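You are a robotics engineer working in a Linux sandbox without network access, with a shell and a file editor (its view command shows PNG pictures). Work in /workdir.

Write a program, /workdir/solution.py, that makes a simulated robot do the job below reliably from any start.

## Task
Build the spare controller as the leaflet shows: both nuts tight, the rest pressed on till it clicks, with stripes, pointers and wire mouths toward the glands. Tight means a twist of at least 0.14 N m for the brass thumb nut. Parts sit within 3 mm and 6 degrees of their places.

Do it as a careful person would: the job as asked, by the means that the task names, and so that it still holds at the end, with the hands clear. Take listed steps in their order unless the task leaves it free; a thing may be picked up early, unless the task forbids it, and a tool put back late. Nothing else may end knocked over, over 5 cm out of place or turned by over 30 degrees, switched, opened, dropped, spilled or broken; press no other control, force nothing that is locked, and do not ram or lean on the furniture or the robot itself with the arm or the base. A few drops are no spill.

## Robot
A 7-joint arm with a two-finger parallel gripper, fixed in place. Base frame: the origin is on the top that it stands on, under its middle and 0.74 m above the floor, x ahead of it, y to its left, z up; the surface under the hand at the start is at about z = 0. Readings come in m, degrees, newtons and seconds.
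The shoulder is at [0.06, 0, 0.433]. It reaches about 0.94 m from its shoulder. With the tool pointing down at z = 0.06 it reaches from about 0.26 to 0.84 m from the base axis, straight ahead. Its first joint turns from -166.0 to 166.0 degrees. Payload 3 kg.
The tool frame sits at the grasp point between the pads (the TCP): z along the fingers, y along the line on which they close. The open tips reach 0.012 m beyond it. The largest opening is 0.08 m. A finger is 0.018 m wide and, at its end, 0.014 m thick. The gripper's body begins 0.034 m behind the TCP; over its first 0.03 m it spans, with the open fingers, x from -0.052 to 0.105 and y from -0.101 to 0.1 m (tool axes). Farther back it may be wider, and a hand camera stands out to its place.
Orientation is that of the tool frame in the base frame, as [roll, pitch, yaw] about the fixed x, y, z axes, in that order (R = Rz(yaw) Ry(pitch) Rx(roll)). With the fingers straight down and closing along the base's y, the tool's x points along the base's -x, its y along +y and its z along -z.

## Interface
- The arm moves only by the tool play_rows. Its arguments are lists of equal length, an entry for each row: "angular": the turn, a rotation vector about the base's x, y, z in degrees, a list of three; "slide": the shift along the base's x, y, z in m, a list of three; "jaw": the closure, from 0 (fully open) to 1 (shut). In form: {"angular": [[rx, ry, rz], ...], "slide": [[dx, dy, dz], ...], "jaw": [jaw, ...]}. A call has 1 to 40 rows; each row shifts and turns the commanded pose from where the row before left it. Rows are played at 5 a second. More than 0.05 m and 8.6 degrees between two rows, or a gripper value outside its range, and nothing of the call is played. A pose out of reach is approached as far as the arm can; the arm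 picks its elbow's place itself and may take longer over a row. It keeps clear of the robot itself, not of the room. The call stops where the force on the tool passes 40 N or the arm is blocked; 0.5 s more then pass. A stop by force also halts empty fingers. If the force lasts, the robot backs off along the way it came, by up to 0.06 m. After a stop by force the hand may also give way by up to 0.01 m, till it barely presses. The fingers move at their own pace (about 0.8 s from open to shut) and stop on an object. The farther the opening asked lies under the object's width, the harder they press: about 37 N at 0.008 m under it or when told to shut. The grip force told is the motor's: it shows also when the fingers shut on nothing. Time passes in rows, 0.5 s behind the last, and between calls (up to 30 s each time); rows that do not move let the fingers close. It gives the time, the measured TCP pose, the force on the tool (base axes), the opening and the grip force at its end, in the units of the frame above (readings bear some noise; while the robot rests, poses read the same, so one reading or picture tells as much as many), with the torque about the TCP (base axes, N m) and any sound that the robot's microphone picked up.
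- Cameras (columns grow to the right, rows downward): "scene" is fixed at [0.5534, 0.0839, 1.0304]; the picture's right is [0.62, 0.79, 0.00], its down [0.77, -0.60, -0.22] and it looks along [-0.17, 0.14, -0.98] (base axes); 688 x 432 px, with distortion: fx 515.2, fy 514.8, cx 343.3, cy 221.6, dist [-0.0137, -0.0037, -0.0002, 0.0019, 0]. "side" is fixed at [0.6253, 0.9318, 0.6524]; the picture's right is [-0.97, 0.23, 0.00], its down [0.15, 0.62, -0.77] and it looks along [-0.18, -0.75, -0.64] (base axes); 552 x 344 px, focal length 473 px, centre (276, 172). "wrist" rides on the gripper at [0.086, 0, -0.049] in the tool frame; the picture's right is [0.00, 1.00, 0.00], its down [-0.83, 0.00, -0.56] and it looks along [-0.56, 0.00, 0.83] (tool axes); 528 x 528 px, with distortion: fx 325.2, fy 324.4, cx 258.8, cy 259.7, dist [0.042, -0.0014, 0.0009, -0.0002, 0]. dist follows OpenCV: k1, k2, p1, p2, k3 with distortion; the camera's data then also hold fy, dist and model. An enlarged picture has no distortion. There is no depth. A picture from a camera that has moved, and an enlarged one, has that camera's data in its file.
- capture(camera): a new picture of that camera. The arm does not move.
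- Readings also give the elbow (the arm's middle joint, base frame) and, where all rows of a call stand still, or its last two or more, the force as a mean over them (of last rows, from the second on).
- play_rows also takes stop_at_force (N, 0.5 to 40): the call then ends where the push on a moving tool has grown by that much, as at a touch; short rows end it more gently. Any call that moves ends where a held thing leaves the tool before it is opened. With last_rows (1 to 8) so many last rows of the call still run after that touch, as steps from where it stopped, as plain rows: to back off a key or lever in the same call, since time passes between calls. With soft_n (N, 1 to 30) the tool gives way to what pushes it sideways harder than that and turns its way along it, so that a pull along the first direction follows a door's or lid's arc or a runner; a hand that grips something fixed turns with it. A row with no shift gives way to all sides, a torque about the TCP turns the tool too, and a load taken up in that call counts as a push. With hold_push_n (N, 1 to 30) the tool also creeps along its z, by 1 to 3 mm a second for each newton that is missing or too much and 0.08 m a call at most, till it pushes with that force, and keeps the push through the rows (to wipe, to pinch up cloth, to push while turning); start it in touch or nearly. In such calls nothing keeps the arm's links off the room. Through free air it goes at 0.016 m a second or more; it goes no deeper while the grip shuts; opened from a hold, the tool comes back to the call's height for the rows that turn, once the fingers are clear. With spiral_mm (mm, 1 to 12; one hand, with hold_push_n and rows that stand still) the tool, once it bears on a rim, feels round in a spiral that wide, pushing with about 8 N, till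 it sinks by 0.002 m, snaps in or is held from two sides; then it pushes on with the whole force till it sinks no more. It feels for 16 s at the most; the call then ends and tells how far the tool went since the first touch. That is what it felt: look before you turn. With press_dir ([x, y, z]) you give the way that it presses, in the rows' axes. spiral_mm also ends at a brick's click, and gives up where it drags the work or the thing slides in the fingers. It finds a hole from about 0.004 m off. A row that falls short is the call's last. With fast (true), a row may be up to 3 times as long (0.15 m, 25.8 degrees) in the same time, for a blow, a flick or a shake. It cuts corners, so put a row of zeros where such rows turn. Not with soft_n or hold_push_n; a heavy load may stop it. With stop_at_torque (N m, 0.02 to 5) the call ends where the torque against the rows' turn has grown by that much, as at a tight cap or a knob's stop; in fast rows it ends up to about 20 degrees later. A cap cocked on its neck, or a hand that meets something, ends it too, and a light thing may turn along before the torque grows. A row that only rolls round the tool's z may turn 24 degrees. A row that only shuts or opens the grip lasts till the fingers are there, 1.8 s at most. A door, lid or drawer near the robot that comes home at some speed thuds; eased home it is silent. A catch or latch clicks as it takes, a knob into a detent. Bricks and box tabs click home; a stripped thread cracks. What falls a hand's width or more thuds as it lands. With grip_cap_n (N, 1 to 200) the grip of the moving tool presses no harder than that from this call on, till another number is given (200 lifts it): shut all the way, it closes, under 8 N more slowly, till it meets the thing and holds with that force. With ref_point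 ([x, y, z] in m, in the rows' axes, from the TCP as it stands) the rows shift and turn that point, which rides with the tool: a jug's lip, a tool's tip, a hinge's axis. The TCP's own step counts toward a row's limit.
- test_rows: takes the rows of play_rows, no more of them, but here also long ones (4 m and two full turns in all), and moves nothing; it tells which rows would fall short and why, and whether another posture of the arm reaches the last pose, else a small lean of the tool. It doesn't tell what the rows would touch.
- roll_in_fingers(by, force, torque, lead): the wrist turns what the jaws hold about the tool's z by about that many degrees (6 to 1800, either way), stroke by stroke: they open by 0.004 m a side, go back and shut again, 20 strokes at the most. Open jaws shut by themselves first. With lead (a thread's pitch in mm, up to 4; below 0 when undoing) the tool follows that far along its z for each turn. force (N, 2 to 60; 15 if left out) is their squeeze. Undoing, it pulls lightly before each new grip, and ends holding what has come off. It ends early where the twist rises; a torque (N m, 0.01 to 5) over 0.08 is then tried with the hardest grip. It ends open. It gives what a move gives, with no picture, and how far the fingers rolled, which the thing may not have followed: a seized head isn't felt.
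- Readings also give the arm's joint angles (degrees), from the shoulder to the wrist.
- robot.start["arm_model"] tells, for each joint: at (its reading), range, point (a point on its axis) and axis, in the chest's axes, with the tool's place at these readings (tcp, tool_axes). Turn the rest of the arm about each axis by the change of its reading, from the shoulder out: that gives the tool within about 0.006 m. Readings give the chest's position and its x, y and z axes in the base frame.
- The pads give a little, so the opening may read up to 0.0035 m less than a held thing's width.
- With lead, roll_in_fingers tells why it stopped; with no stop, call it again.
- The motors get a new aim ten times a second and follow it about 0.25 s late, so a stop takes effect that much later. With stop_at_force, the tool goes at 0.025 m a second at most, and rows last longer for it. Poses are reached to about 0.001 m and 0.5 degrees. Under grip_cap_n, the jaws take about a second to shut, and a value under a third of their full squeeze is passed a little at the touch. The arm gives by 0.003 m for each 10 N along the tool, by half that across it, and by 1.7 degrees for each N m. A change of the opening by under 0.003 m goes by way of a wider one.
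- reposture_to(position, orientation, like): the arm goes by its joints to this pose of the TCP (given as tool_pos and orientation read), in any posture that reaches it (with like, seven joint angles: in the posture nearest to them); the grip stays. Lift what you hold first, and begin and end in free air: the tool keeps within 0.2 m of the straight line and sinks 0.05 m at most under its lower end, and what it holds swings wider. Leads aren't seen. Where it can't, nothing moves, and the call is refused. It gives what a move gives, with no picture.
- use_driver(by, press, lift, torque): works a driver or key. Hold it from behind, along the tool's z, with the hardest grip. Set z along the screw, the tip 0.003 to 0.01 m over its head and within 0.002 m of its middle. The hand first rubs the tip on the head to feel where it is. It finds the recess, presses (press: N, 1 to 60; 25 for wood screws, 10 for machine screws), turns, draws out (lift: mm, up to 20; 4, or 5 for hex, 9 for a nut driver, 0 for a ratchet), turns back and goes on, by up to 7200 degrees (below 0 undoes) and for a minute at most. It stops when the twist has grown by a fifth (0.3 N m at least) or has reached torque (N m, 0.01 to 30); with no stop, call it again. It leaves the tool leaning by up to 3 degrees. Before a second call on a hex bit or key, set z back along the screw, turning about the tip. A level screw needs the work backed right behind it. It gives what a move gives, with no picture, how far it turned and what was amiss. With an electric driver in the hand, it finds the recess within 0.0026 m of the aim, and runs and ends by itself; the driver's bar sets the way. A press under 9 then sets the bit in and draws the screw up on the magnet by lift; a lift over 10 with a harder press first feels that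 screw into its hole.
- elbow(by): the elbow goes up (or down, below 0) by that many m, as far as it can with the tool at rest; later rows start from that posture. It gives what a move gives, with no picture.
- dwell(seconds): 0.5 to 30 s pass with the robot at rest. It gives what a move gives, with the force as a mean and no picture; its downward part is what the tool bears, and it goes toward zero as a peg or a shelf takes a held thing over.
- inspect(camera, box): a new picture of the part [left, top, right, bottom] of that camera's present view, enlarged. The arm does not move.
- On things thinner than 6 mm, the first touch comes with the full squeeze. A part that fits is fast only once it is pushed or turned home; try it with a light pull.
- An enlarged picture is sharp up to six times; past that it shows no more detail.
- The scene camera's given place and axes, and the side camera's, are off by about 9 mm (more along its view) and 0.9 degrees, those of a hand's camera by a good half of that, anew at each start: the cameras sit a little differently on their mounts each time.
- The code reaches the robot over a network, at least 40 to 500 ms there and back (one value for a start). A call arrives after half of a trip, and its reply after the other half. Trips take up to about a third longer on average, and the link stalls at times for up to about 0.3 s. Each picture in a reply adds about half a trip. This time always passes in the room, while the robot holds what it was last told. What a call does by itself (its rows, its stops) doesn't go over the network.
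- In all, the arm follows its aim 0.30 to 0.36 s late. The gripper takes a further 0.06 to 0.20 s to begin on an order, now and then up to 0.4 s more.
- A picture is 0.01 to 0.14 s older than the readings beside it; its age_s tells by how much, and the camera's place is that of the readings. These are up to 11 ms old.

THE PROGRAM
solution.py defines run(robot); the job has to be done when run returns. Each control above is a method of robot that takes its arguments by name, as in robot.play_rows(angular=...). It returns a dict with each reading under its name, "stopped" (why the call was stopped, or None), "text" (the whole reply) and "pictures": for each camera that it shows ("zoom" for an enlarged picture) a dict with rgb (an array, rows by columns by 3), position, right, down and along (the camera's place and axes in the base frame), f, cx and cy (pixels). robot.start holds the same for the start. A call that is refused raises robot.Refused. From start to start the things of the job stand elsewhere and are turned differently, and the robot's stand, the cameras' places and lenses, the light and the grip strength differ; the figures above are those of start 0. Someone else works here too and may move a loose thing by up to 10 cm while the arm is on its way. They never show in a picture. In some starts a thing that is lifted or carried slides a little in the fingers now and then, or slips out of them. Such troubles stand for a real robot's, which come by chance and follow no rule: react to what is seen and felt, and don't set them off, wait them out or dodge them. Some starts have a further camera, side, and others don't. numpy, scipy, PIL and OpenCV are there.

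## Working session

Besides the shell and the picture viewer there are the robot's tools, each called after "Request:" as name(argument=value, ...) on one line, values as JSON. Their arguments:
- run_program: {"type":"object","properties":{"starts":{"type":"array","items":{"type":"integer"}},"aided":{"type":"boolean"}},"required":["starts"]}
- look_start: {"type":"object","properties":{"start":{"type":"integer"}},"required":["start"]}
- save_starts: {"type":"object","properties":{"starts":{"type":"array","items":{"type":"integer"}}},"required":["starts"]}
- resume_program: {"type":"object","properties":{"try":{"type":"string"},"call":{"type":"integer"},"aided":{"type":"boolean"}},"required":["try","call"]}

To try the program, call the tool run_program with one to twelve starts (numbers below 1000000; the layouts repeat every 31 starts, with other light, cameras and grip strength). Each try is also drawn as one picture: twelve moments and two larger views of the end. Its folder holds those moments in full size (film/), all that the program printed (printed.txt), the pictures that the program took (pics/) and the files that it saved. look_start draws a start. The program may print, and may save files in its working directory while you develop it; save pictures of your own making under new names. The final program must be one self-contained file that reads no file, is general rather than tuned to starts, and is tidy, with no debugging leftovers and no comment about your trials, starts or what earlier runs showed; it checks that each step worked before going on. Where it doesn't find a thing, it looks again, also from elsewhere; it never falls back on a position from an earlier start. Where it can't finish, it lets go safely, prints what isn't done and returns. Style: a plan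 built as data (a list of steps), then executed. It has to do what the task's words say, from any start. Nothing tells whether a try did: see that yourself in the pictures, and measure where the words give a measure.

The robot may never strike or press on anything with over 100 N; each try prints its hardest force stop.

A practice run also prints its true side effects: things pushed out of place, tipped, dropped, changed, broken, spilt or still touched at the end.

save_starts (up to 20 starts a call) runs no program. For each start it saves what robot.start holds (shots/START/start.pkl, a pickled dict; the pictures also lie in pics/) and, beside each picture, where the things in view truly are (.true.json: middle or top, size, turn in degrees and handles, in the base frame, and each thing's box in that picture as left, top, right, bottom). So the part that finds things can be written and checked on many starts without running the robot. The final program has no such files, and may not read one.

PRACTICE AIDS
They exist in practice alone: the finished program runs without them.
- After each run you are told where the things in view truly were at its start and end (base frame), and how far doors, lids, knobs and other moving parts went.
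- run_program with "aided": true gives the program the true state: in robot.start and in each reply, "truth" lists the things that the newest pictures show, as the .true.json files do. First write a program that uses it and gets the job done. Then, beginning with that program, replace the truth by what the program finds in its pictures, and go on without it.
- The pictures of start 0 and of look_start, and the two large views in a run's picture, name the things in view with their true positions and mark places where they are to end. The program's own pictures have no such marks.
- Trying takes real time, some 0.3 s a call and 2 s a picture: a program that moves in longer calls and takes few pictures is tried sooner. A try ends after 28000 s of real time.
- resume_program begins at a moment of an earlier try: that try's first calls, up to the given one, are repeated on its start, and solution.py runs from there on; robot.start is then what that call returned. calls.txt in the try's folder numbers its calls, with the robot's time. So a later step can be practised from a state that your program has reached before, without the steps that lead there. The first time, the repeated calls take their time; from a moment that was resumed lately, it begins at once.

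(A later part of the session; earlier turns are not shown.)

```bash
cd /workdir; cat src/08_scene.py
```

```text
# ---------------------------------------------------------------- what is where

class Thing:
    def __init__(self, kind, pose):
        self.kind, self.pose, self.seat = kind, pose, None

    @property
    def loose(self):
        return self.seat is None and (self.kind in PARTS or self.kind in FLAT_THINGS)

    @property
    def centre(self):
        return apply(self.pose, self.kind.centre)

    @property
    def placed(self):
        return self.kind.shape, self.pose

    def distance(self, points, most=1e3):
        return self.kind.shape.distance(apply(inverse(self.pose), points), most)


class Bench:
    """What wide views tell of the table: where it is, where it is bare, and how high unknown things may be."""

    STEP = 5

    def __init__(self, views, things):
        rows, columns = np.indices(np.array(Terrain.CELLS) // self.STEP)
        self.places = np.dstack([columns + 0.5, rows + 0.5, 0 * rows]) * self.STEP + np.r_[Terrain.CORNER, 0]
        verdicts = [self.verdict(view, things) for view in views]
        wooden, unknown = self.votes(views, verdicts, self.places)
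        self.bare = (wooden >= 2) & (wooden > 2 * unknown)
        standing = self.opened(unknown > wooden, 3)
        self.top = cv2.blur(np.float32(wooden > unknown) - 1.5 * np.float32(standing), (51, 51)) > 0.02
        heights = 140 * np.float32(self.opened(standing, 6))  # shiny things mirror the wood and seem too low
        for level in range(10, 281, 10):
            heights[standing] = np.maximum(heights[standing], level)
            wooden, unknown = self.votes(views, verdicts, self.places[standing] + Z * level)
            standing[standing] = unknown > wooden
        self.heights = np.zeros(Terrain.CELLS, np.int16)
        self.raise_to(heights)

    @staticmethod
    def opened(mask, size):
        return cv2.morphologyEx(np.uint8(mask), cv2.MORPH_OPEN, np.ones((size, size), np.uint8)) > 0

    @staticmethod
    def verdict(view, things):
        """For each pixel: 1 where it shows wood, -1 where it shows something unknown, else 0."""
        wooden = cv2.medianBlur(np.uint8(view.paint_odds[..., CHANNEL["wood"]] > -0.7 * ODDS), 5) > 0
        known = np.any([view.covered(thing.kind.shape.solids, thing.pose, 3) for thing in things], 0)
        return np.where(known, 0, np.where(wooden, 1, -1)) * view.usable

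    @staticmethod
    def votes(views, verdicts, points):
        said = np.array([view.read(verdict, points) for view, verdict in zip(views, verdicts)])
        return (said > 0).sum(0), (said < 0).sum(0)

    def holds(self, points):
        columns, rows = np.moveaxis((points[..., :2] - Terrain.CORNER) // self.STEP, -1, 0).astype(int)
        return self.top[np.clip(rows, 0, len(self.top) - 1), np.clip(columns, 0, self.top.shape[1] - 1)]

    def raise_to(self, heights):
        np.maximum(self.heights, cv2.resize(np.int16(heights), Terrain.CELLS[::-1], interpolation=cv2.INTER_NEAREST), out=self.heights)

    def add_tops(self, views, things, place):
        """Add what seems to float over the table round a place: of a shiny thing only the top may show."""
        verdicts = [self.verdict(view, things) * self.holds(view.on_level(np.indices(view.size).T, 0)) for view in views]
        near = np.linalg.norm(self.places - place, axis=2) < 220
        for level in range(40, 161, 10):
            wooden, unknown = self.votes(views, verdicts, self.places[near] + Z * level)
            floating = near.copy()
            floating[near] = (unknown >= 2) & (unknown > 2 * wooden)
            self.raise_to(level * self.opened(floating, 4))

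    def forget(self, point, radius):
        """What stands at that point has become known."""
        cv2.circle(self.heights, (point[:2] - Terrain.CORNER).astype(int).tolist(), int(radius), 0, -1)


class Scene:
    """The things on the table, as the hand's camera finds them."""

    LOOKS = np.array([pointing_down(side, tilt) for side in range(0, 360, 30) for tilt in (-20, 0, 20)]).repeat(4, 0)
    SIGHTS = np.tile([(0, -0.45), (0, 0.05), (0.45, -0.3), (-0.45, -0.3)], (36, 1))  # past the fingers
    LEVELS = np.arange(4, 50, 3)

    def __init__(self, arm):
        self.arm, self.mount, self.chance = arm, arm.mount, np.random.default_rng(0)
        self.things, self.futile = [Thing(PLATE, np.eye(4))], []
        self.wood = self.bench = self.case = None

    def of(self, *kinds):
        return [thing for thing in self.things if thing.kind in kinds]

    def loose(self, *kinds):
        return [thing for thing in self.of(*kinds) if thing.loose]

    def add(self, kind, pose):
        thing = Thing(kind, pose)
        self.things.append(thing)
        return thing

    def lose(self, thing, why="isn't where it was expected"):
        """Give up what is known of a thing, so that it is sought anew."""
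        self.things.remove(thing)
        raise Trouble(f"the {thing.kind.name} {why}", thing.centre)

    def around(self, point, reach=70, but=None):
        """The placed shapes that may hide something near a point."""
        return [thing.placed for thing in self.things if thing is not but and thing.distance([point], reach)[0] < reach]

    def terrain(self, *without, ground=0):
        return Terrain([(thing.kind.bulk, thing.pose) for thing in self.things if thing not in without], ground)

    def airspace(self, floor):
        """The terrain with the unknown things in it, and nowhere lower than the floor."""
        return self.terrain(ground=np.maximum(self.bench.heights, floor) if self.bench else 275)

    def go(self, goal, floor=45, slack=6):
        """Lift the hand clear of what is under it and take it to the goal."""
        arm = self.arm
        buried = self.terrain(ground=floor).depth(apply(arm.pose, arm.points()), 10)
        if buried > 2:
            arm.rise(min(buried + 3, 140), step=20)
        arm.travel(goal, self.airspace(floor), slack)

    def picture(self, target=None, field=None, past_hand=True):
        """A view from where the hand is: all that it shows, or that many mm around the target."""
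        arm, lens = self.arm, self.arm.lens
        if field is None:
            reply = arm.robot.capture(camera="wrist")
        else:
            seen, size = apply(inverse(arm.pose @ self.mount), target), np.array(lens["rgb"].shape[1::-1])
            half = min(lens["f"] * field / 2 / seen[2], size.min() / 2 - 1)
            middle = np.clip((lens["cx"], lens["cy"]) + lens["f"] * seen[:2] / seen[2], half, size - 1 - half)
            reply = arm.robot.inspect(camera="wrist", box=np.r_[middle - half, middle + half].astype(int).tolist())
        picture = next(iter(reply["pictures"].values()))
        view = View(picture, camera_pose(picture) @ inverse(arm.mount), self.mount)
        for shape, pose in arm.in_view() if past_hand else ():
            view.usable[view.covered(shape.solids, view.tool @ pose, view.focus / 25)] = 0
        if target is not None:
            judge_paints(view, self.wood, view.scale(target))
        return view

    def looks(self, target, distance, field=None, slant=35, spin=0):
        """Views of a place from one side after another; with spin, the hand is also turned between them."""
        arm, tools = self.arm, self.LOOKS.copy()
        room = max(0.78 - field / 2 / distance, 0) if field else 0.2
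        sights = unit(np.c_[np.clip(self.SIGHTS, -room, room), np.ones(len(tools))])
        rays = np.einsum("nij,nj->ni", (tools @ self.mount)[:, :3, :3], sights)
        tools[:, :3, 3] = target - rays * distance - tools[:, :3, :3] @ self.mount[:3, 3]
        joints, costs = arm.kinematics.solve(tools)
        costs += self.airspace(130).sunk(tools, arm.points(), 10)
        near = [part for part in self.of(*PARTS) if np.linalg.norm(part.centre - target) < 12]
        line = target - rays[:, None] * np.arange(8, distance, 3)[:, None]
        costs += np.minimum(self.terrain(*near).depth(line, 0), 15) / 3
        costs += np.abs(np.degrees(np.arccos(-rays[:, 2])) - slant) / 10 + 0.5 * self.chance.random(len(tools))
        while costs.min() < 40:
            best = (costs + np.minimum(np.abs(joints - arm.joints).max(1) / 30, 6)).argmin()
            apart = np.degrees(np.arccos(np.clip(rays @ rays[best], -1, 1)))
            costs += np.maximum(0, 1.65 * slant - apart) / 6 + spin * np.maximum(0, tools[:, :3, 0] @ tools[best, :3, 0])
            costs[best] = np.inf
            with contextlib.suppress(Unreachable):
                self.go(tools[best], 130, 25)
                yield self.picture(target, field)

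    def look(self, count, *arguments, **options):
        return list(itertools.islice(self.looks(*arguments, **options), count))

    def survey(self):
        """Wide views from high up, all round the arm's reach."""
        views, along = [], unit(np.array([110 + 60 * self.chance.random(), 0, -480]))
        bearings = np.linspace(-87.5, 87.5, 8) + self.chance.uniform(-6, 6)
        for bearing in bearings[::1 if heading(self.arm.pose[:3, 3]) < 0 else -1]:
            right, camera = unit(np.cross(-Y * np.sign(bearing), along)), shift(400, 0, 480)
            camera[:3, :3] = np.c_[right, np.cross(along, right), along]
            with contextlib.suppress(Unreachable):
                self.go(turn(Z * bearing) @ camera @ inverse(self.mount), slack=25)
                views.append(self.picture())
        self.wood = wood_hue(views) if self.wood is None else self.wood
        for view in views:
            judge_paints(view, self.wood, view.focus / 480)
        return views

    def survey_site(self):
        """Wide views of the table around the case."""
        targets = apply(self.case.pose, [(x, -60, 0) for x in (-300, -60, 180, 420)])
        targets = sorted(targets, key=lambda target: np.linalg.norm(target - self.arm.pose[:3, 3]))
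        return [view for target in targets for view in self.look(2, target, 450, slant=20)]

    def scout(self, place):
        """Look at what stands round a place that the surveys may have shown poorly."""
        self.bench.add_tops(self.look(4, place + 50 * Z, 380, slant=17, spin=2), self.things, place)

    @staticmethod
    def claim(views, things):
        """Keep what known things cover from being taken for something new."""
        for view, thing in itertools.product(views, things):
            solids, grown = thing.kind.shape.solids, view.focus / view.range
            if thing.kind in (LEAFLET, PLATE):
                view.paint_odds[view.covered(solids, thing.pose, 3 * grown)] = 0
            for paint in ("black", "green", "yellow", "brass", "orange", "grey"):
                own = [solid for solid in solids if solid.paint == paint or (solid.paint, paint) == ("any", "black")]
                if own:
                    odds = view.paint_odds[..., CHANNEL[paint]]
                    np.minimum(odds, -ODDS // 5, out=odds, where=view.covered(own, thing.pose, grown))

    def find_case(self):
        """Find the case and the leaflet, learn from the case how the camera sits on the hand, and return the views."""
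        self.things, self.bench, self.case = self.of(PLATE), None, None
        wide = self.survey()
        places = [place for _, place in peaks(wide, "pale", (300, 0), 700, [10], 80, 0.5)]
        pose, support = find_flat(CASE, wide, places[:12])
        if support > 0.05:
            self.case, leaflet = self.add(CASE, pose), self.add(LEAFLET, find_leaflet(wide, pose))
            wide += self.survey_site()
            self.bench = Bench(wide, self.things)
            close = self.look(4, self.case.centre, 300, 300, spin=3)
            showing = [view for view in wide if view.shows(pose[:3, 3])]
            pose, mount, support = calibrate(pose, close + showing[:4], self.arm.mount)
            if support > 0.12 and likeness(CASE.shape, pose, close)["black"] > 0:
                self.case.pose, self.mount = pose, mount
                for view in wide + close:
                    view.pose = view.tool @ mount
                leaflet.pose = find_leaflet(wide + close, pose)
                return wide + close
        self.case = None
        raise Trouble("the case wasn't found")

    def find_lying(self, kind, views, middle, reach):
        """Add a flat thing that these views show on the table, if they do."""
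        found = peaks(views, kind.paint, middle, reach, [4], FLAT_THINGS[kind], -0.3)
        pose, support = find_loose(kind, views, [place for _, place in found if self.bench.holds(place)][:8])
        if support > 0.16 and all(gap(pose, thing.pose)[0] > 40 for thing in self.of(*FLAT_THINGS)):
            self.claim(views, [self.add(kind, pose)])

    def study(self, place, paint):
        """Look closely at a place and add the loose part of that paint that lies there, if there is one."""
        views, found = [], []
        for view, least in zip(itertools.islice(self.looks(place, 250, 130), 3), (-0.05, 0.15, 0.3)):
            views.append(view)
            self.claim([view], self.things)
            found = peaks(views, paint, place, 36, self.LEVELS, 12, least)
            if not found:
                break
        if len(views) < 2 or not found:
            return None
        place = max(found, key=lambda peak: peak[0] - np.linalg.norm(peak[1][:2] - place[:2]) / 30)[1]
        ground = self.terrain(*self.of(PLATE)).under(ring(place, 18), 0).min()
        others = self.around(place)
        fits = find_part([kind for kind in PARTS if kind.paint == paint], views, place, others, ground * (ground > 1))
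        if not fits or fits[0].support < 0.2 or likeness(fits[0].kind.shape, fits[0].pose, views, others)[paint] < 0.5:
            return None
        part = Thing(fits[0].kind, fits[0].pose)
        if any(np.median(thing.distance(ring(part.centre, 11))) < 2 for thing in self.things if thing not in self.loose(*PARTS)):
            return None
        twins = [thing for thing in self.loose(*PARTS) if np.linalg.norm(thing.centre - part.centre) < 8]
        self.things = [thing for thing in self.things if thing not in twins] + [part]
        self.bench.forget(part.centre, part.kind.shape.radius + 12)
        return part

    def restudy(self, thing):
        """Look closely at a loose thing and correct its pose."""
        if thing.kind in PARTS:
            self.things.remove(thing)
            if not self.study(thing.centre, thing.kind.paint):
                raise Trouble(f"the {thing.kind.name} isn't where it was put", thing.centre)
        else:
            pose, support = find_loose(thing.kind, self.look(3, thing.centre, 270, 250), [thing.centre])
            if support < 0.16:
                self.lose(thing)
            thing.pose = pose

    def lacking(self):
        """The kinds of which fewer are known than there are."""
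        known = [thing.kind for thing in self.things] + [self.arm.load and self.arm.load.kind]
        return [kind for kind in (*FLAT_THINGS, *PARTS) if known.count(kind) < PARTS.get(kind, 1)]

    def pursue(self, kind, views, middle, reach):
        """Study the likeliest places in these views until all parts of a kind are known."""
        def visits(place, earlier):
            return sum(paint == kind.paint and np.linalg.norm(place[:2] - other[:2]) < 20 for paint, other in earlier)

        def doubt(strength, place):
            return max(0, np.linalg.norm(place - self.case.centre) - 350) / 200 + 0.5 * visits(place, self.futile) - strength

        misses = []
        while kind in self.lacking() and len(misses) < 4:
            found = sorted(peaks(views, kind.paint, middle, reach, self.LEVELS[::3], 12, 0.1), key=lambda peak: doubt(*peak))
            places = [place for _, place in found
                      if self.bench.holds(place) and 150 < np.hypot(*place[:2]) < 960 and not visits(place, misses)]
            if not places:
                break
            known, part = len(self.things), self.study(places[0], kind.paint)
            self.claim(views, [part] if part else [])
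            if len(self.things) == known:
                misses.append((kind.paint, places[0]))
        self.futile += misses

    def renew(self, views, middle, reach):
        """Forget the loose things that these wide views show to be gone, and seek what is lacking round the middle."""
        for thing in self.loose(*PARTS, *FLAT_THINGS):
            showing = [view for view in views if view.shows(thing.centre) and np.linalg.norm(view.eye - thing.centre) < 600]
            others = self.around(thing.centre, 300, thing)
            if len(showing) > 1 and likeness(thing.kind.shape, thing.pose, showing, others)[thing.kind.paint] < -0.1:
                self.things.remove(thing)
        self.claim(views, self.things)
        for kind in self.lacking():
            if kind in FLAT_THINGS:
                self.find_lying(kind, views, middle, reach)
        for kind in self.lacking():
            if kind in PARTS:
                self.pursue(kind, views, middle, reach)

    def search_round(self, place):
        """Seek a single lacking part right at a place; unless that is all, look at everything round it."""
        lacking, place = self.lacking(), place * (1, 1, 0) + 15 * Z
        if not (len(lacking) == 1 and lacking[0] in PARTS and self.study(place, lacking[0].paint)) or self.lacking():
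            self.renew(self.look(3, place, 380, slant=25), place, 260)

    def search_table(self):
        self.renew(self.survey() + self.survey_site(), self.case.centre, 750)

    def take_stock(self):
        """Find the case, the board, the holders and the parts."""
        views = self.find_case()
        self.renew(views, self.case.centre, 750)
        if self.lacking():
            self.search_table()
        self.bench = Bench(views, self.things)

    def confirm(self, thing):
        """Check a thing's pose on a view from where the hand is, unless it is hidden there, and follow it a little."""
        shape, others = thing.kind.shape, self.around(thing.centre, but=thing)
        view = self.picture(thing.centre, 2 * shape.radius + 25)
        pose, support = fit_edges(shape, thing.pose, [view], (2.5, 1.5, 1), np.array([1, 1, 1e-3, 1e-3, 1e-3, 2]), others=others)
        if len(support) * shape.spacing > 50:
            if support.mean() < 0.15 or likeness(shape, pose, [view], others)[thing.kind.paint] < 0.2:
                self.lose(thing)
            thing.pose = pose

    def measure_hold(self):
        """The load's pose in the fingers, as a view of it shows, and its edges' support."""
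        hold = self.arm.load
        kind, shape, fingers = hold.kind, hold.kind.shape, self.arm.in_view()[:2]
        view = self.picture(apply(self.arm.pose @ hold.pose, shape.middle), 2 * shape.radius + 20, past_hand=False)
        view.pose = self.mount
        fits = [fit_hold(kind, hold.pose[None], view, fingers)]
        if fits[0][1] < 0.3 and kind in PARTS:
            turned = hold.swivelled(hold.lean - np.arange(-15, 106, 15)).pose
            guesses = np.concatenate([shift(x, 0, z) @ turned for x, z in ((0, 0), (3, 2), (-2, -3))])
            fits.append(fit_hold(kind, guesses, view, fingers))
        pose, support = max(fits, key=lambda fit: fit[1])
        return find_stripe(pose, view) if kind is CAPACITOR and Hold(kind, pose).lean > 40 else pose, support
```

```bash
cd /workdir; cat src/02_models.py src/04_world.py src/06_arm.py
```

```text
# ---------------------------------------------------------------- the things of the job
# Case and board share a frame: x along the long side, the glands toward -y.
# A part's origin is where it bears on its seat, with z up and its marked side toward -y.

FRONT = turn(X * 90)  # stands an outline up, facing -y
PIN = 7.4  # the length of pins, blades and plug feet
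FLOOR, RIM, WALL = 8.0, 25.5, 65.0  # the case's inner level, its height, and half its depth
POST = 16.0  # the board's level in the case
STUDS = ((-72, 36), (72, -14))
SOCKET = 10.0  # the sockets' level on the board
WAY = 7.62  # the plugs' pitch


def pair(x, y, apart, width, depth, z, paint):
    return [mark(oblong(x + side * apart, y, width, depth), z, paint) for side in (-1, 1)]


def pins(apart, width, depth, paint):
    return [block(side * apart, 0, width, depth, -PIN, 0, paint) for side in (-1, 1)]


def case_solids():
    outer, inner = oblong(0, 0, 191.7, 129.8, 9.2), oblong(0, 0, 185.2, 123.2, 6.7)
    solids = [Solid([outer[k - 1], outer[k], inner[k], inner[k - 1]], 3, RIM, "pale") for k in range(len(outer))]
    solids.append(Solid(inner, 3, FLOOR, "pale"))
    for x, y in STUDS + ((-72, -42), (72, -42), (72, 42), (0, 36), (0, -36), (40, 0), (-40, 0)):
        solids.append(post(x, y, 11, FLOOR, POST - 0.2, "pale", 16, taper=0.8))
    solids += [post(x, y, 5, POST - 1, 30.5, "steel", 12) for x, y in STUDS]
    for side in (-1, 1):
        solids += [block(105 * side, 0, 22, 43.4, 0, 4.3, "pale"), post(107.4 * side, 0, 8.7, 4, 9, "steel", 12)]
    return solids + [post(x, 13.7, 19, WALL - 1, WALL + 18.5, "black", 12, place=FRONT) for x in (-50, -12, 32)]


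def board_solids():
    solids = [block(0, 0, 166, 104, 0, 2, "blue")]
    for x, y in STUDS:
        solids += [mark(circle(x, y, 13.5), 2, "steel"), mark(circle(x, y, 6.6), 2.02, "any")]
    for x in (-36, -4):
        solids += [block(x, 32.7, 22, 17.6, 2, SOCKET, "black"), mark(oblong(x, 25.3, 8.1, 2.7), SOCKET, "white")]
        solids += pair(x, 33, 5, 4.9, 4.9, SOCKET, "black")
    solids += [block(-52, -2.2, 25, 18.5, 2, SOCKET, "black")] + pair(-52, -2, 6, 8.7, 4.1, SOCKET, "black")
    solids += [block(38, -0.1, 30.6, 11.2, 2, SOCKET, "black")] + pair(38, 0, 8, 10.8, 4.2, SOCKET, "black")
    for x, ways in ((-50, 2), (-12, 3), (32, 4)):
        solids.append(block(x, -36, ways * WAY + 3.2, 13, 2, SOCKET, "green"))
        solids.append(mark(oblong(x, -36, ways * WAY - 0.6, 9.2), SOCKET, "any"))
    for x in (34, 66):
        solids += [block(x, 34, 12, 12, 2, 9.7, "blue"), post(x, 34, 5, 9.7, 20, "steel", 12)]
    return solids + [block(5 * fin, 1, 2, 18, 2, 26, "steel") for fin in range(-3, 4)]


def short_holder_solids():
    solids = [block(0, 0, 156, 48, 0, 5, "grey", bevel=1)]
    for x in (-55, 0):
        solids += [block(x, 0, 27, 22, 5, 14, "grey")] + pair(x, 0, 5, 4.2, 4.2, 14, "any")
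    return solids + [block(55, 0, 30, 23, 5, 14, "grey")] + pair(55, 0, 6, 8.2, 3.5, 14, "any")


def long_holder_solids():
    solids = [block(0, 0, 204, 48, 0, 5, "grey", bevel=1), block(-78, 0, 35, 16, 5, 14, "grey")]
    for x, ways in ((-25.75, 2), (22.5, 3), (78.5, 4)):
        solids += [block(x, 0, ways * WAY + 7.1, 17, 5, 14, "grey"), mark(oblong(x, 0, ways * WAY + 0.9, 10), 14, "any")]
    return solids + pair(-78, 0, 8, 10, 3.4, 14, "any")


def capacitor_solids():
    around = np.radians(np.linspace(-116, -64, 4))
    arc = np.c_[np.cos(around), np.sin(around)]
    stripe = Solid(np.r_[11.2 * arc, 9.2 * arc[[-1, 0]]], 0.9, 34.1, "white", bevel=0.3)
    body = post(0, 0, 21.8, 0, 34, "black", bevel=1, place=turn(Z * 7.5))
    return [body, stripe, mark(circle(0, 0, 17.2), 34, "steel")] + pins(5, 2, 2, "steel")


def plug_solids(ways):
    solids = [block(0, 0, ways * WAY + 0.7, 14, 0, 17, "green", bevel=0.6),
              block(0, 0, ways * WAY - 1.2, 8, -PIN, 0, "green")]
    for x in (np.arange(ways) - (ways - 1) / 2) * WAY:
        solids += [mark(circle(x, 0.7, 5.4, 16), 17, "steel"), mark(oblong(x, 7.3, 5.1, 5.1), 7, "black", FRONT)]
    return solids


class Kind:
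    """A sort of thing: its shape and chief paint, and for a part the size of its body.

    alike is the least turn about z after which it looks the same, bulk what the hand keeps clear of,
    handle the middle and size of what the pads bear on, and entry how far it goes into or onto its seat."""

    def __init__(self, name, solids, paint, size=None, alike=360, is_round=False, spacing=0.8, bulk=None,
                 handle=None, entry=PIN):
        self.name, self.paint, self.size, self.alike, self.is_round = name, paint, size, alike, is_round
        self.shape, self.bulk, self.entry = Shape(solids, spacing), bulk or solids, entry
        self.centre = Z * size[2] / 2 if size else self.shape.middle
        self.handle = np.array(handle or (self.centre, size or 3 * [0]), float)
        self.pins = self.shape.corners[self.shape.corners[:, 2] < -1]


CASE = Kind("case", case_solids(), "pale", spacing=2.0, bulk=case_solids()  # its corners are given a wide berth
            + [block(0, 63.3 * side, 191.7, 3.2, 3, RIM, "any") for side in (-1, 1)]
            + [block(94.2 * side, 0, 3.2, 129.8, 3, RIM, "any") for side in (-1, 1)])
CASE_BLOCK = Shape([Solid(oblong(0, 0, 191.7, 129.8, 9.2), 3, RIM, "not wood"), block(0, 0, 232, 43.4, 0, 4.3, "not wood")]
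                   + [post(x, 13.7, 19, WALL - 1, WALL + 17, "not wood", 8, place=FRONT) for x in (-50, -12, 32)])
BOARD = Kind("circuit board", board_solids(), "blue", spacing=1.5, handle=((0, 1, 14), (32, 18, 24)), entry=14.5)
SHORT_HOLDER = Kind("short holder", short_holder_solids(), "grey", spacing=1.5)
LONG_HOLDER = Kind("long holder", long_holder_solids(), "grey", spacing=1.5)
LEAFLET = Kind("leaflet", [block(0, 151, 422, 302, -1, 0, "not wood", place=turn(X * 61))], "not wood", spacing=5.0,
               bulk=[block(0, 100 + 0.277 * z, 426, 200 - 0.554 * z, 0, z + 7, "any") for z in range(0, 264, 7)]
               + [block(0, 680, 3000, 1000, 0, 1000, "any")])  # with the wall behind it
PLATE = Kind("robot's plate", [block(-26, 42.5, 346, 345, 68, 102, "not wood"), post(0, 0, 270, 0, 68, "not wood", 16)], "not wood")

CAPACITOR = Kind("capacitor", capacitor_solids(), "black", (22, 22, 34), is_round=True)
RELAY = Kind("relay", [block(0, 0, 24, 18, 0, 25, "orange", bevel=0.7)] + pins(6, 6, 1.4, "brass"),
             "orange", (24, 18, 25), alike=180)
FUSE = Kind("fuse", [block(0, 0, 28, 8.2, 0, 18, "yellow", bevel=0.6), block(0, 0, 29.2, 9.2, 18, 21, "yellow", bevel=0.5)]
            + pins(8, 8, 1.4, "steel"), "yellow", (29.2, 9.2, 21), alike=180, handle=((0, 0, 19.5), (29.2, 9.2, 3)))
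PLUGS = {ways: Kind(f"{ways}-way plug", plug_solids(ways), "green", (ways * WAY + 0.7, 14, 17)) for ways in (2, 3, 4)}
KNOB = Kind("knob", [post(0, 0, 16.2, 0, 15.3, "black"), post(0, 0, 14.4, 14, 16.8, "black"),
                     mark(oblong(0, -3.6, 1.5, 7.3), 16.8, "white"), mark(oblong(0, 8.5, 1.5, 15), 8.2, "white", FRONT)],
            "black", (15.6, 15.6, 16.8), is_round=True, spacing=0.6, handle=((0, 0, 7.7), (16.2, 16.2, 15.3)), entry=9.5)
NUT = Kind("thumb nut", [post(0, 0, 11.7, 0, 9, "brass"), post(0, 0, 18.8, 9, 19, "brass", bevel=0.7),
                         mark(circle(0, 0, 5.9), 19, "black")],
           "brass", (19, 19, 19), alike=0, is_round=True, handle=((0, 0, 14), (18.8, 18.8, 10)), entry=12.5)
PARTS = {CAPACITOR: 2, RELAY: 1, FUSE: 1, PLUGS[2]: 1, PLUGS[3]: 1, PLUGS[4]: 1, KNOB: 2, NUT: 2}
FLAT_THINGS = {BOARD: 70, LONG_HOLDER: 40, SHORT_HOLDER: 40}  # with the width of a patch of their paint
HOLDERS = {CAPACITOR: (SHORT_HOLDER, (-55, 0)), RELAY: (SHORT_HOLDER, (55,)), FUSE: (LONG_HOLDER, (-78,))}


# ---------------------------------------------------------------- the hand and the room

TIP = 12.3  # how far the fingers reach beyond the TCP
SIDEWAYS = np.eye(4)[:, [1, 2, 0, 3]]  # draws an outline in y and z along x
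FINGER = Shape([block(0, 7, 18, 14, -6, TIP, "any"),
                Solid([(0, -36), (26, -36), (26, -23), (14, -6), (0, -6)], -10.5, 10.5, "any", SIDEWAYS)], 4)
PALM = Shape([block(0, 0, 48, 202, -50, -34, "any"), block(0, 0, 64, 204, -110, -46, "any"),
              block(-42, 0, 24, 30, -86, -48, "any"), post(0, 0, 110, -240, -110, "any", 8),
              Solid([(60, -72), (98, -47), (115, -70), (80, -100), (30, -100)][::-1], -25, 25, "any", FRONT)], 14)


def hull_points(shape):
    return np.r_[shape.corners, shape.edges.points, shape.skin(1.3 * shape.spacing).points]


FINGER_POINTS, PALM_POINTS = hull_points(FINGER), hull_points(PALM)


def finger_points(opening):
    one = FINGER_POINTS + Y * opening / 2
    return np.r_[one, one * (1, -1, 1)]


def carried(poses, points):
    """The points under each pose of a batch."""
    poses = np.asarray(poses, np.float32)
    return (poses[..., :3, :] @ np.float32(np.c_[points, np.ones(len(points))].T)).swapaxes(-1, -2)


def hand_points(opening):
    return np.r_[PALM_POINTS, finger_points(opening)]


class Terrain:
    """The heights of placed solids over the table, in cells of 1 mm."""

    CORNER, CELLS = (-400, -1100), (2200, 1550)

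    def __init__(self, placed, ground=0):
        self.heights = np.zeros(self.CELLS, np.int16)  # in tenths of a mm
        outlines = [apply(pose, solid.corners) for solids, pose in placed for solid in solids]
        for corners in sorted(outlines, key=lambda corners: corners[:, 2].max()):
            hull = cv2.convexHull(np.round(16 * (corners[:, :2] - self.CORNER)).astype(np.int32))
            cv2.fillConvexPoly(self.heights, hull, 10 * float(corners[:, 2].max()), shift=4)
        np.maximum(self.heights, 10 * np.int16(ground), out=self.heights)

    def under(self, points, margin):
        """The least heights at these places that keep that margin from everything."""
        columns, rows = (np.clip(points[..., k] - (self.CORNER[k] - 0.5), 0, self.CELLS[1 - k] - 1).astype(np.int32) for k in (0, 1))
        if not rows.size:
            return np.zeros(rows.shape)
        top, left = max(0, rows.min() - margin), max(0, columns.min() - margin)
        window = self.heights[top:rows.max() + margin + 1, left:columns.max() + margin + 1]
        form = cv2.getStructuringElement(cv2.MORPH_ELLIPSE if margin < 7 else cv2.MORPH_RECT, (2 * margin + 1,) * 2)
        heights = cv2.dilate(window, form).take((rows - top) * window.shape[1] + columns - left) * np.float32(0.1)
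        return heights + np.where((heights > 0) | (margin >= 7), np.float32(margin), np.float32(0.8))

    def depth(self, points, margin):
        """How deep each set of points comes within that margin of anything; 0 if it stays clear."""
        return np.maximum(0, (self.under(points, margin) - points[..., 2]).max(-1))

    def sunk(self, poses, points, margin):
        """That depth for the same points under each pose of a batch."""
        return np.concatenate([self.depth(carried(some, points), margin) for some in np.array_split(poses, 1 + len(poses) // 200)])


# ---------------------------------------------------------------- moving

class Trouble(Exception):
    """Something went otherwise than planned; place is where to look for the thing concerned."""

    def __init__(self, what, place=None):
        super().__init__(what)
        self.place = place


class Unreachable(Trouble):
    """The hand can't be brought to a pose."""


class Arm:
    """The robot's controls, in mm and poses. Its load is the Hold on what it carries, if anything."""

    TUCKED = np.array([0, -17, 0, 152, 0, 45, 0])  # a posture high over the middle of the table
    TUCKS = np.array([0, 1, 1, 1, 1, 1, 0])
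    STILL = np.zeros((1, 6))

    def __init__(self, robot):
        self.robot, self.kinematics, self.load, self.clicked = robot, Kinematics(robot.start), None, False
        self.aim, self.jaw, self.lens = pose_of(robot.start), 0.0, robot.start["pictures"]["wrist"]
        self.note(robot.start)
        self.mount = inverse(self.pose) @ camera_pose(self.lens)

    def note(self, reply):
        """Take in a reply's readings; tell why the call was stopped, if it was."""
        self.pose, self.joints = pose_of(reply), np.asarray(reply["joint angles"], float)
        self.opening, self.force = 1000 * reply["gripper_width"], np.asarray(reply["contact_force"], float)
        self.torque = np.asarray(reply["ft_torque"], float)
        self.stopped = reply["stopped"] or ("out of reach" if "out of reach" in reply["text"] else "")
        for sound in re.findall("snap|click|pop", " ".join(re.findall("heard.*", reply["text"]))):
            self.clicked = sound != "pop"
        if self.stopped or np.greater(gap(self.aim, self.pose), (6, 3)).any() and np.linalg.norm(self.force) < 6:
            self.aim = self.pose
        if self.load and self.opening < 3:
            kind, self.load = self.load.kind, None
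            raise Trouble(f"the {kind.name} has slipped out of the fingers")
        return self.stopped

    def play(self, twists, **options):
        """Play rows; tell whether they ran to their end."""
        twists = np.asarray(twists, float)
        for rows in np.array_split(twists, np.ceil(len(twists) / 40)):
            self.aim = functools.reduce(nudged, rows, self.aim)
            if self.note(self.robot.play_rows(angular=rows[:, 3:].tolist(), slide=(rows[:, :3] / 1000).tolist(),
                                              jaw=[self.jaw] * len(rows), **options)):
                return False
        return True

    def glide(self, *goals, step=47.0, bend=8.3, rest=0, **options):
        """Move straight through the goals, by that many mm and degrees a row at most, then rest some rows."""
        twists = []
        for start, goal in zip((self.aim, *goals), goals):
            distance, turned = gap(start, goal)
            count = int(np.ceil(max(distance / step, turned / bend, 1)))
            twists += [twist_between(start, goal) / count] * count
        return self.play(np.r_[twists, self.STILL.repeat(rest, 0)], **options)

    def rise(self, by, **options):
        return self.glide(shift(0, 0, by) @ self.aim, **options)

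    def roll(self, by, opening, force=200, **options):
        """Set the fingers, then turn the hand quickly about the vertical; tell whether it got all the way."""
        self.jaw, count = 1 - opening / 80, int(abs(by) / 24.5) + 1
        return self.play(np.r_[self.STILL, [np.r_[0, 0, 0, Z * by / count]] * count], fast=True, grip_cap_n=force, **options)

    def settle(self, goal):
        """Make up for what the hand falls beside a goal nearby; later moves keep that allowance."""
        for _ in range(2):
            error = twist_between(self.pose, goal)
            if np.linalg.norm(error[:2]) < 0.8 and abs(error[2]) < 1.5 and np.linalg.norm(error[3:]) < 0.7:
                break
            if not self.glide(nudged(self.aim, 0.6 * error), step=10, bend=3, rest=1):
                raise Trouble("the hand can't get to its place")
        self.aim = nudged(self.pose, twist_between(self.pose, goal) * min(1, 1.5 / (gap(self.pose, goal)[0] + 1e-6)))

    def feel(self, goal, force, step):
        """Move to a goal or until something is touched; tell how far above the goal the hand ends."""
        self.glide(goal, step=step, bend=2, rest=1, stop_at_force=force)
        return self.pose[2, 3] - goal[2, 3]

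    def relax(self):
        """Take the pressure off what the hand bears on."""
        for _ in range(3):
            if np.linalg.norm(self.force) > 3:
                self.glide(shift(self.force / 3.2) @ self.aim, step=3, rest=2)

    def grip(self, opening, force=200):
        self.jaw = float(np.clip(1 - opening / 80, 0, 1))
        self.play(self.STILL, grip_cap_n=force)

    def points(self):
        """Points all over the hand and its load."""
        load = [apply(self.load.pose, self.load.kind.shape.edges.points[::6])] if self.load else []
        return np.concatenate([hand_points(self.opening), *load])

    def in_view(self):
        """The fingers and the load, placed in the tool's frame."""
        fingers = [(FINGER, turn(Z * side) @ shift(0, self.opening / 2, 0)) for side in (0, 180)]
        return fingers + ([(self.load.kind.shape, self.load.pose)] if self.load else [])

    def plain_posture(self):
        """The plain posture for the hand's present pose, or the present one if there is none like it."""
        (joints,), (strain,) = self.kinematics.solve([self.pose])
        return joints if strain < np.inf and abs(joints[6] - self.joints[6]) < 150 else self.joints

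    def sweep(self, corners):
        """The tool's poses, about a row apart, along a path through these postures."""
        legs = [np.linspace(a, b, 2 + int(np.abs(b - a).max() / 0.7))[1:] for a, b in zip(corners, corners[1:])]
        poses = self.kinematics.forward(np.concatenate([[corners[0]], *legs]))[0]
        turns = Rotation.from_matrix(poses[1:, :3, :3] @ poses[:-1, :3, :3].transpose(0, 2, 1)).magnitude()
        rows = np.maximum(np.linalg.norm(np.diff(poses[:, :3, 3], axis=0), axis=1) / 36, np.degrees(turns) / 6.8)
        return poses[np.r_[False, np.diff(np.floor(np.r_[0, np.cumsum(rows)])) > 0]]

    def route(self, goal, terrain):
        """The clearest way to a goal, from the direct one to those with the hand lifted or the arm tucked up at the ends."""
        ends, points, routes = (self.plain_posture(), self.kinematics.solve([goal])[0][0]), self.points(), []
        lifted = self.kinematics.follow(shift(0, 0, 130) @ [self.pose, goal], ends)[0]
        detours = [[(share, end + share * self.TUCKS * (self.TUCKED - end)) for share in (0, 0.08, 0.2, 0.45, 0.7, 1)] + [(0.5, high)]
                   for end, high in zip(ends, lifted)]
        for (cost, first), (more, last) in sorted(itertools.product(*detours), key=lambda pair: pair[0][0] + pair[1][0]):
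            poses = np.r_[[self.pose], self.sweep([ends[0], first, last, ends[1]]), [goal]]
            depths = terrain.sunk(poses, points, 10)
            routes.append((depths[1:].sum() + cost + more, poses[1:], depths))
            if not depths[1:].any():
                break
        _, poses, depths = min(routes, key=lambda route: route[0])
        if depths.max() > max(depths[0], depths[-1]) + 40:
            raise Unreachable("the hand has no clear way")
        return poses

    def straighten(self, terrain):
        """Go back to the plain posture where the arm has drifted from it and the hand has room to sway."""
        joints = self.plain_posture()
        if np.abs(joints - self.joints).max() > 25 or self.stopped:
            depths = terrain.sunk(np.r_[[self.pose], self.sweep([self.joints, joints])], self.points(), 10)
            if depths.max() < depths[0] + 8:
                angles = Rotation.from_matrix(self.aim[:3, :3]).as_euler("xyz", degrees=True)
                with contextlib.suppress(self.robot.Refused):
                    self.note(self.robot.reposture_to(position=(self.aim[:3, 3] / 1000).tolist(),
                                                      orientation=angles.tolist(), like=joints.tolist()))

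    def travel(self, goal, terrain, slack):
        """Go through free air to a goal, or to within that many mm of it."""
        for _ in range(3):
            self.glide(*self.route(goal, terrain), rest=2)
            if "force" in self.stopped:
                raise Trouble("the hand met something on its way")
            self.straighten(terrain)
            if np.less(gap(self.pose, goal), (slack, slack / 2)).all():
                return
        raise Unreachable("the arm can't get there")
```

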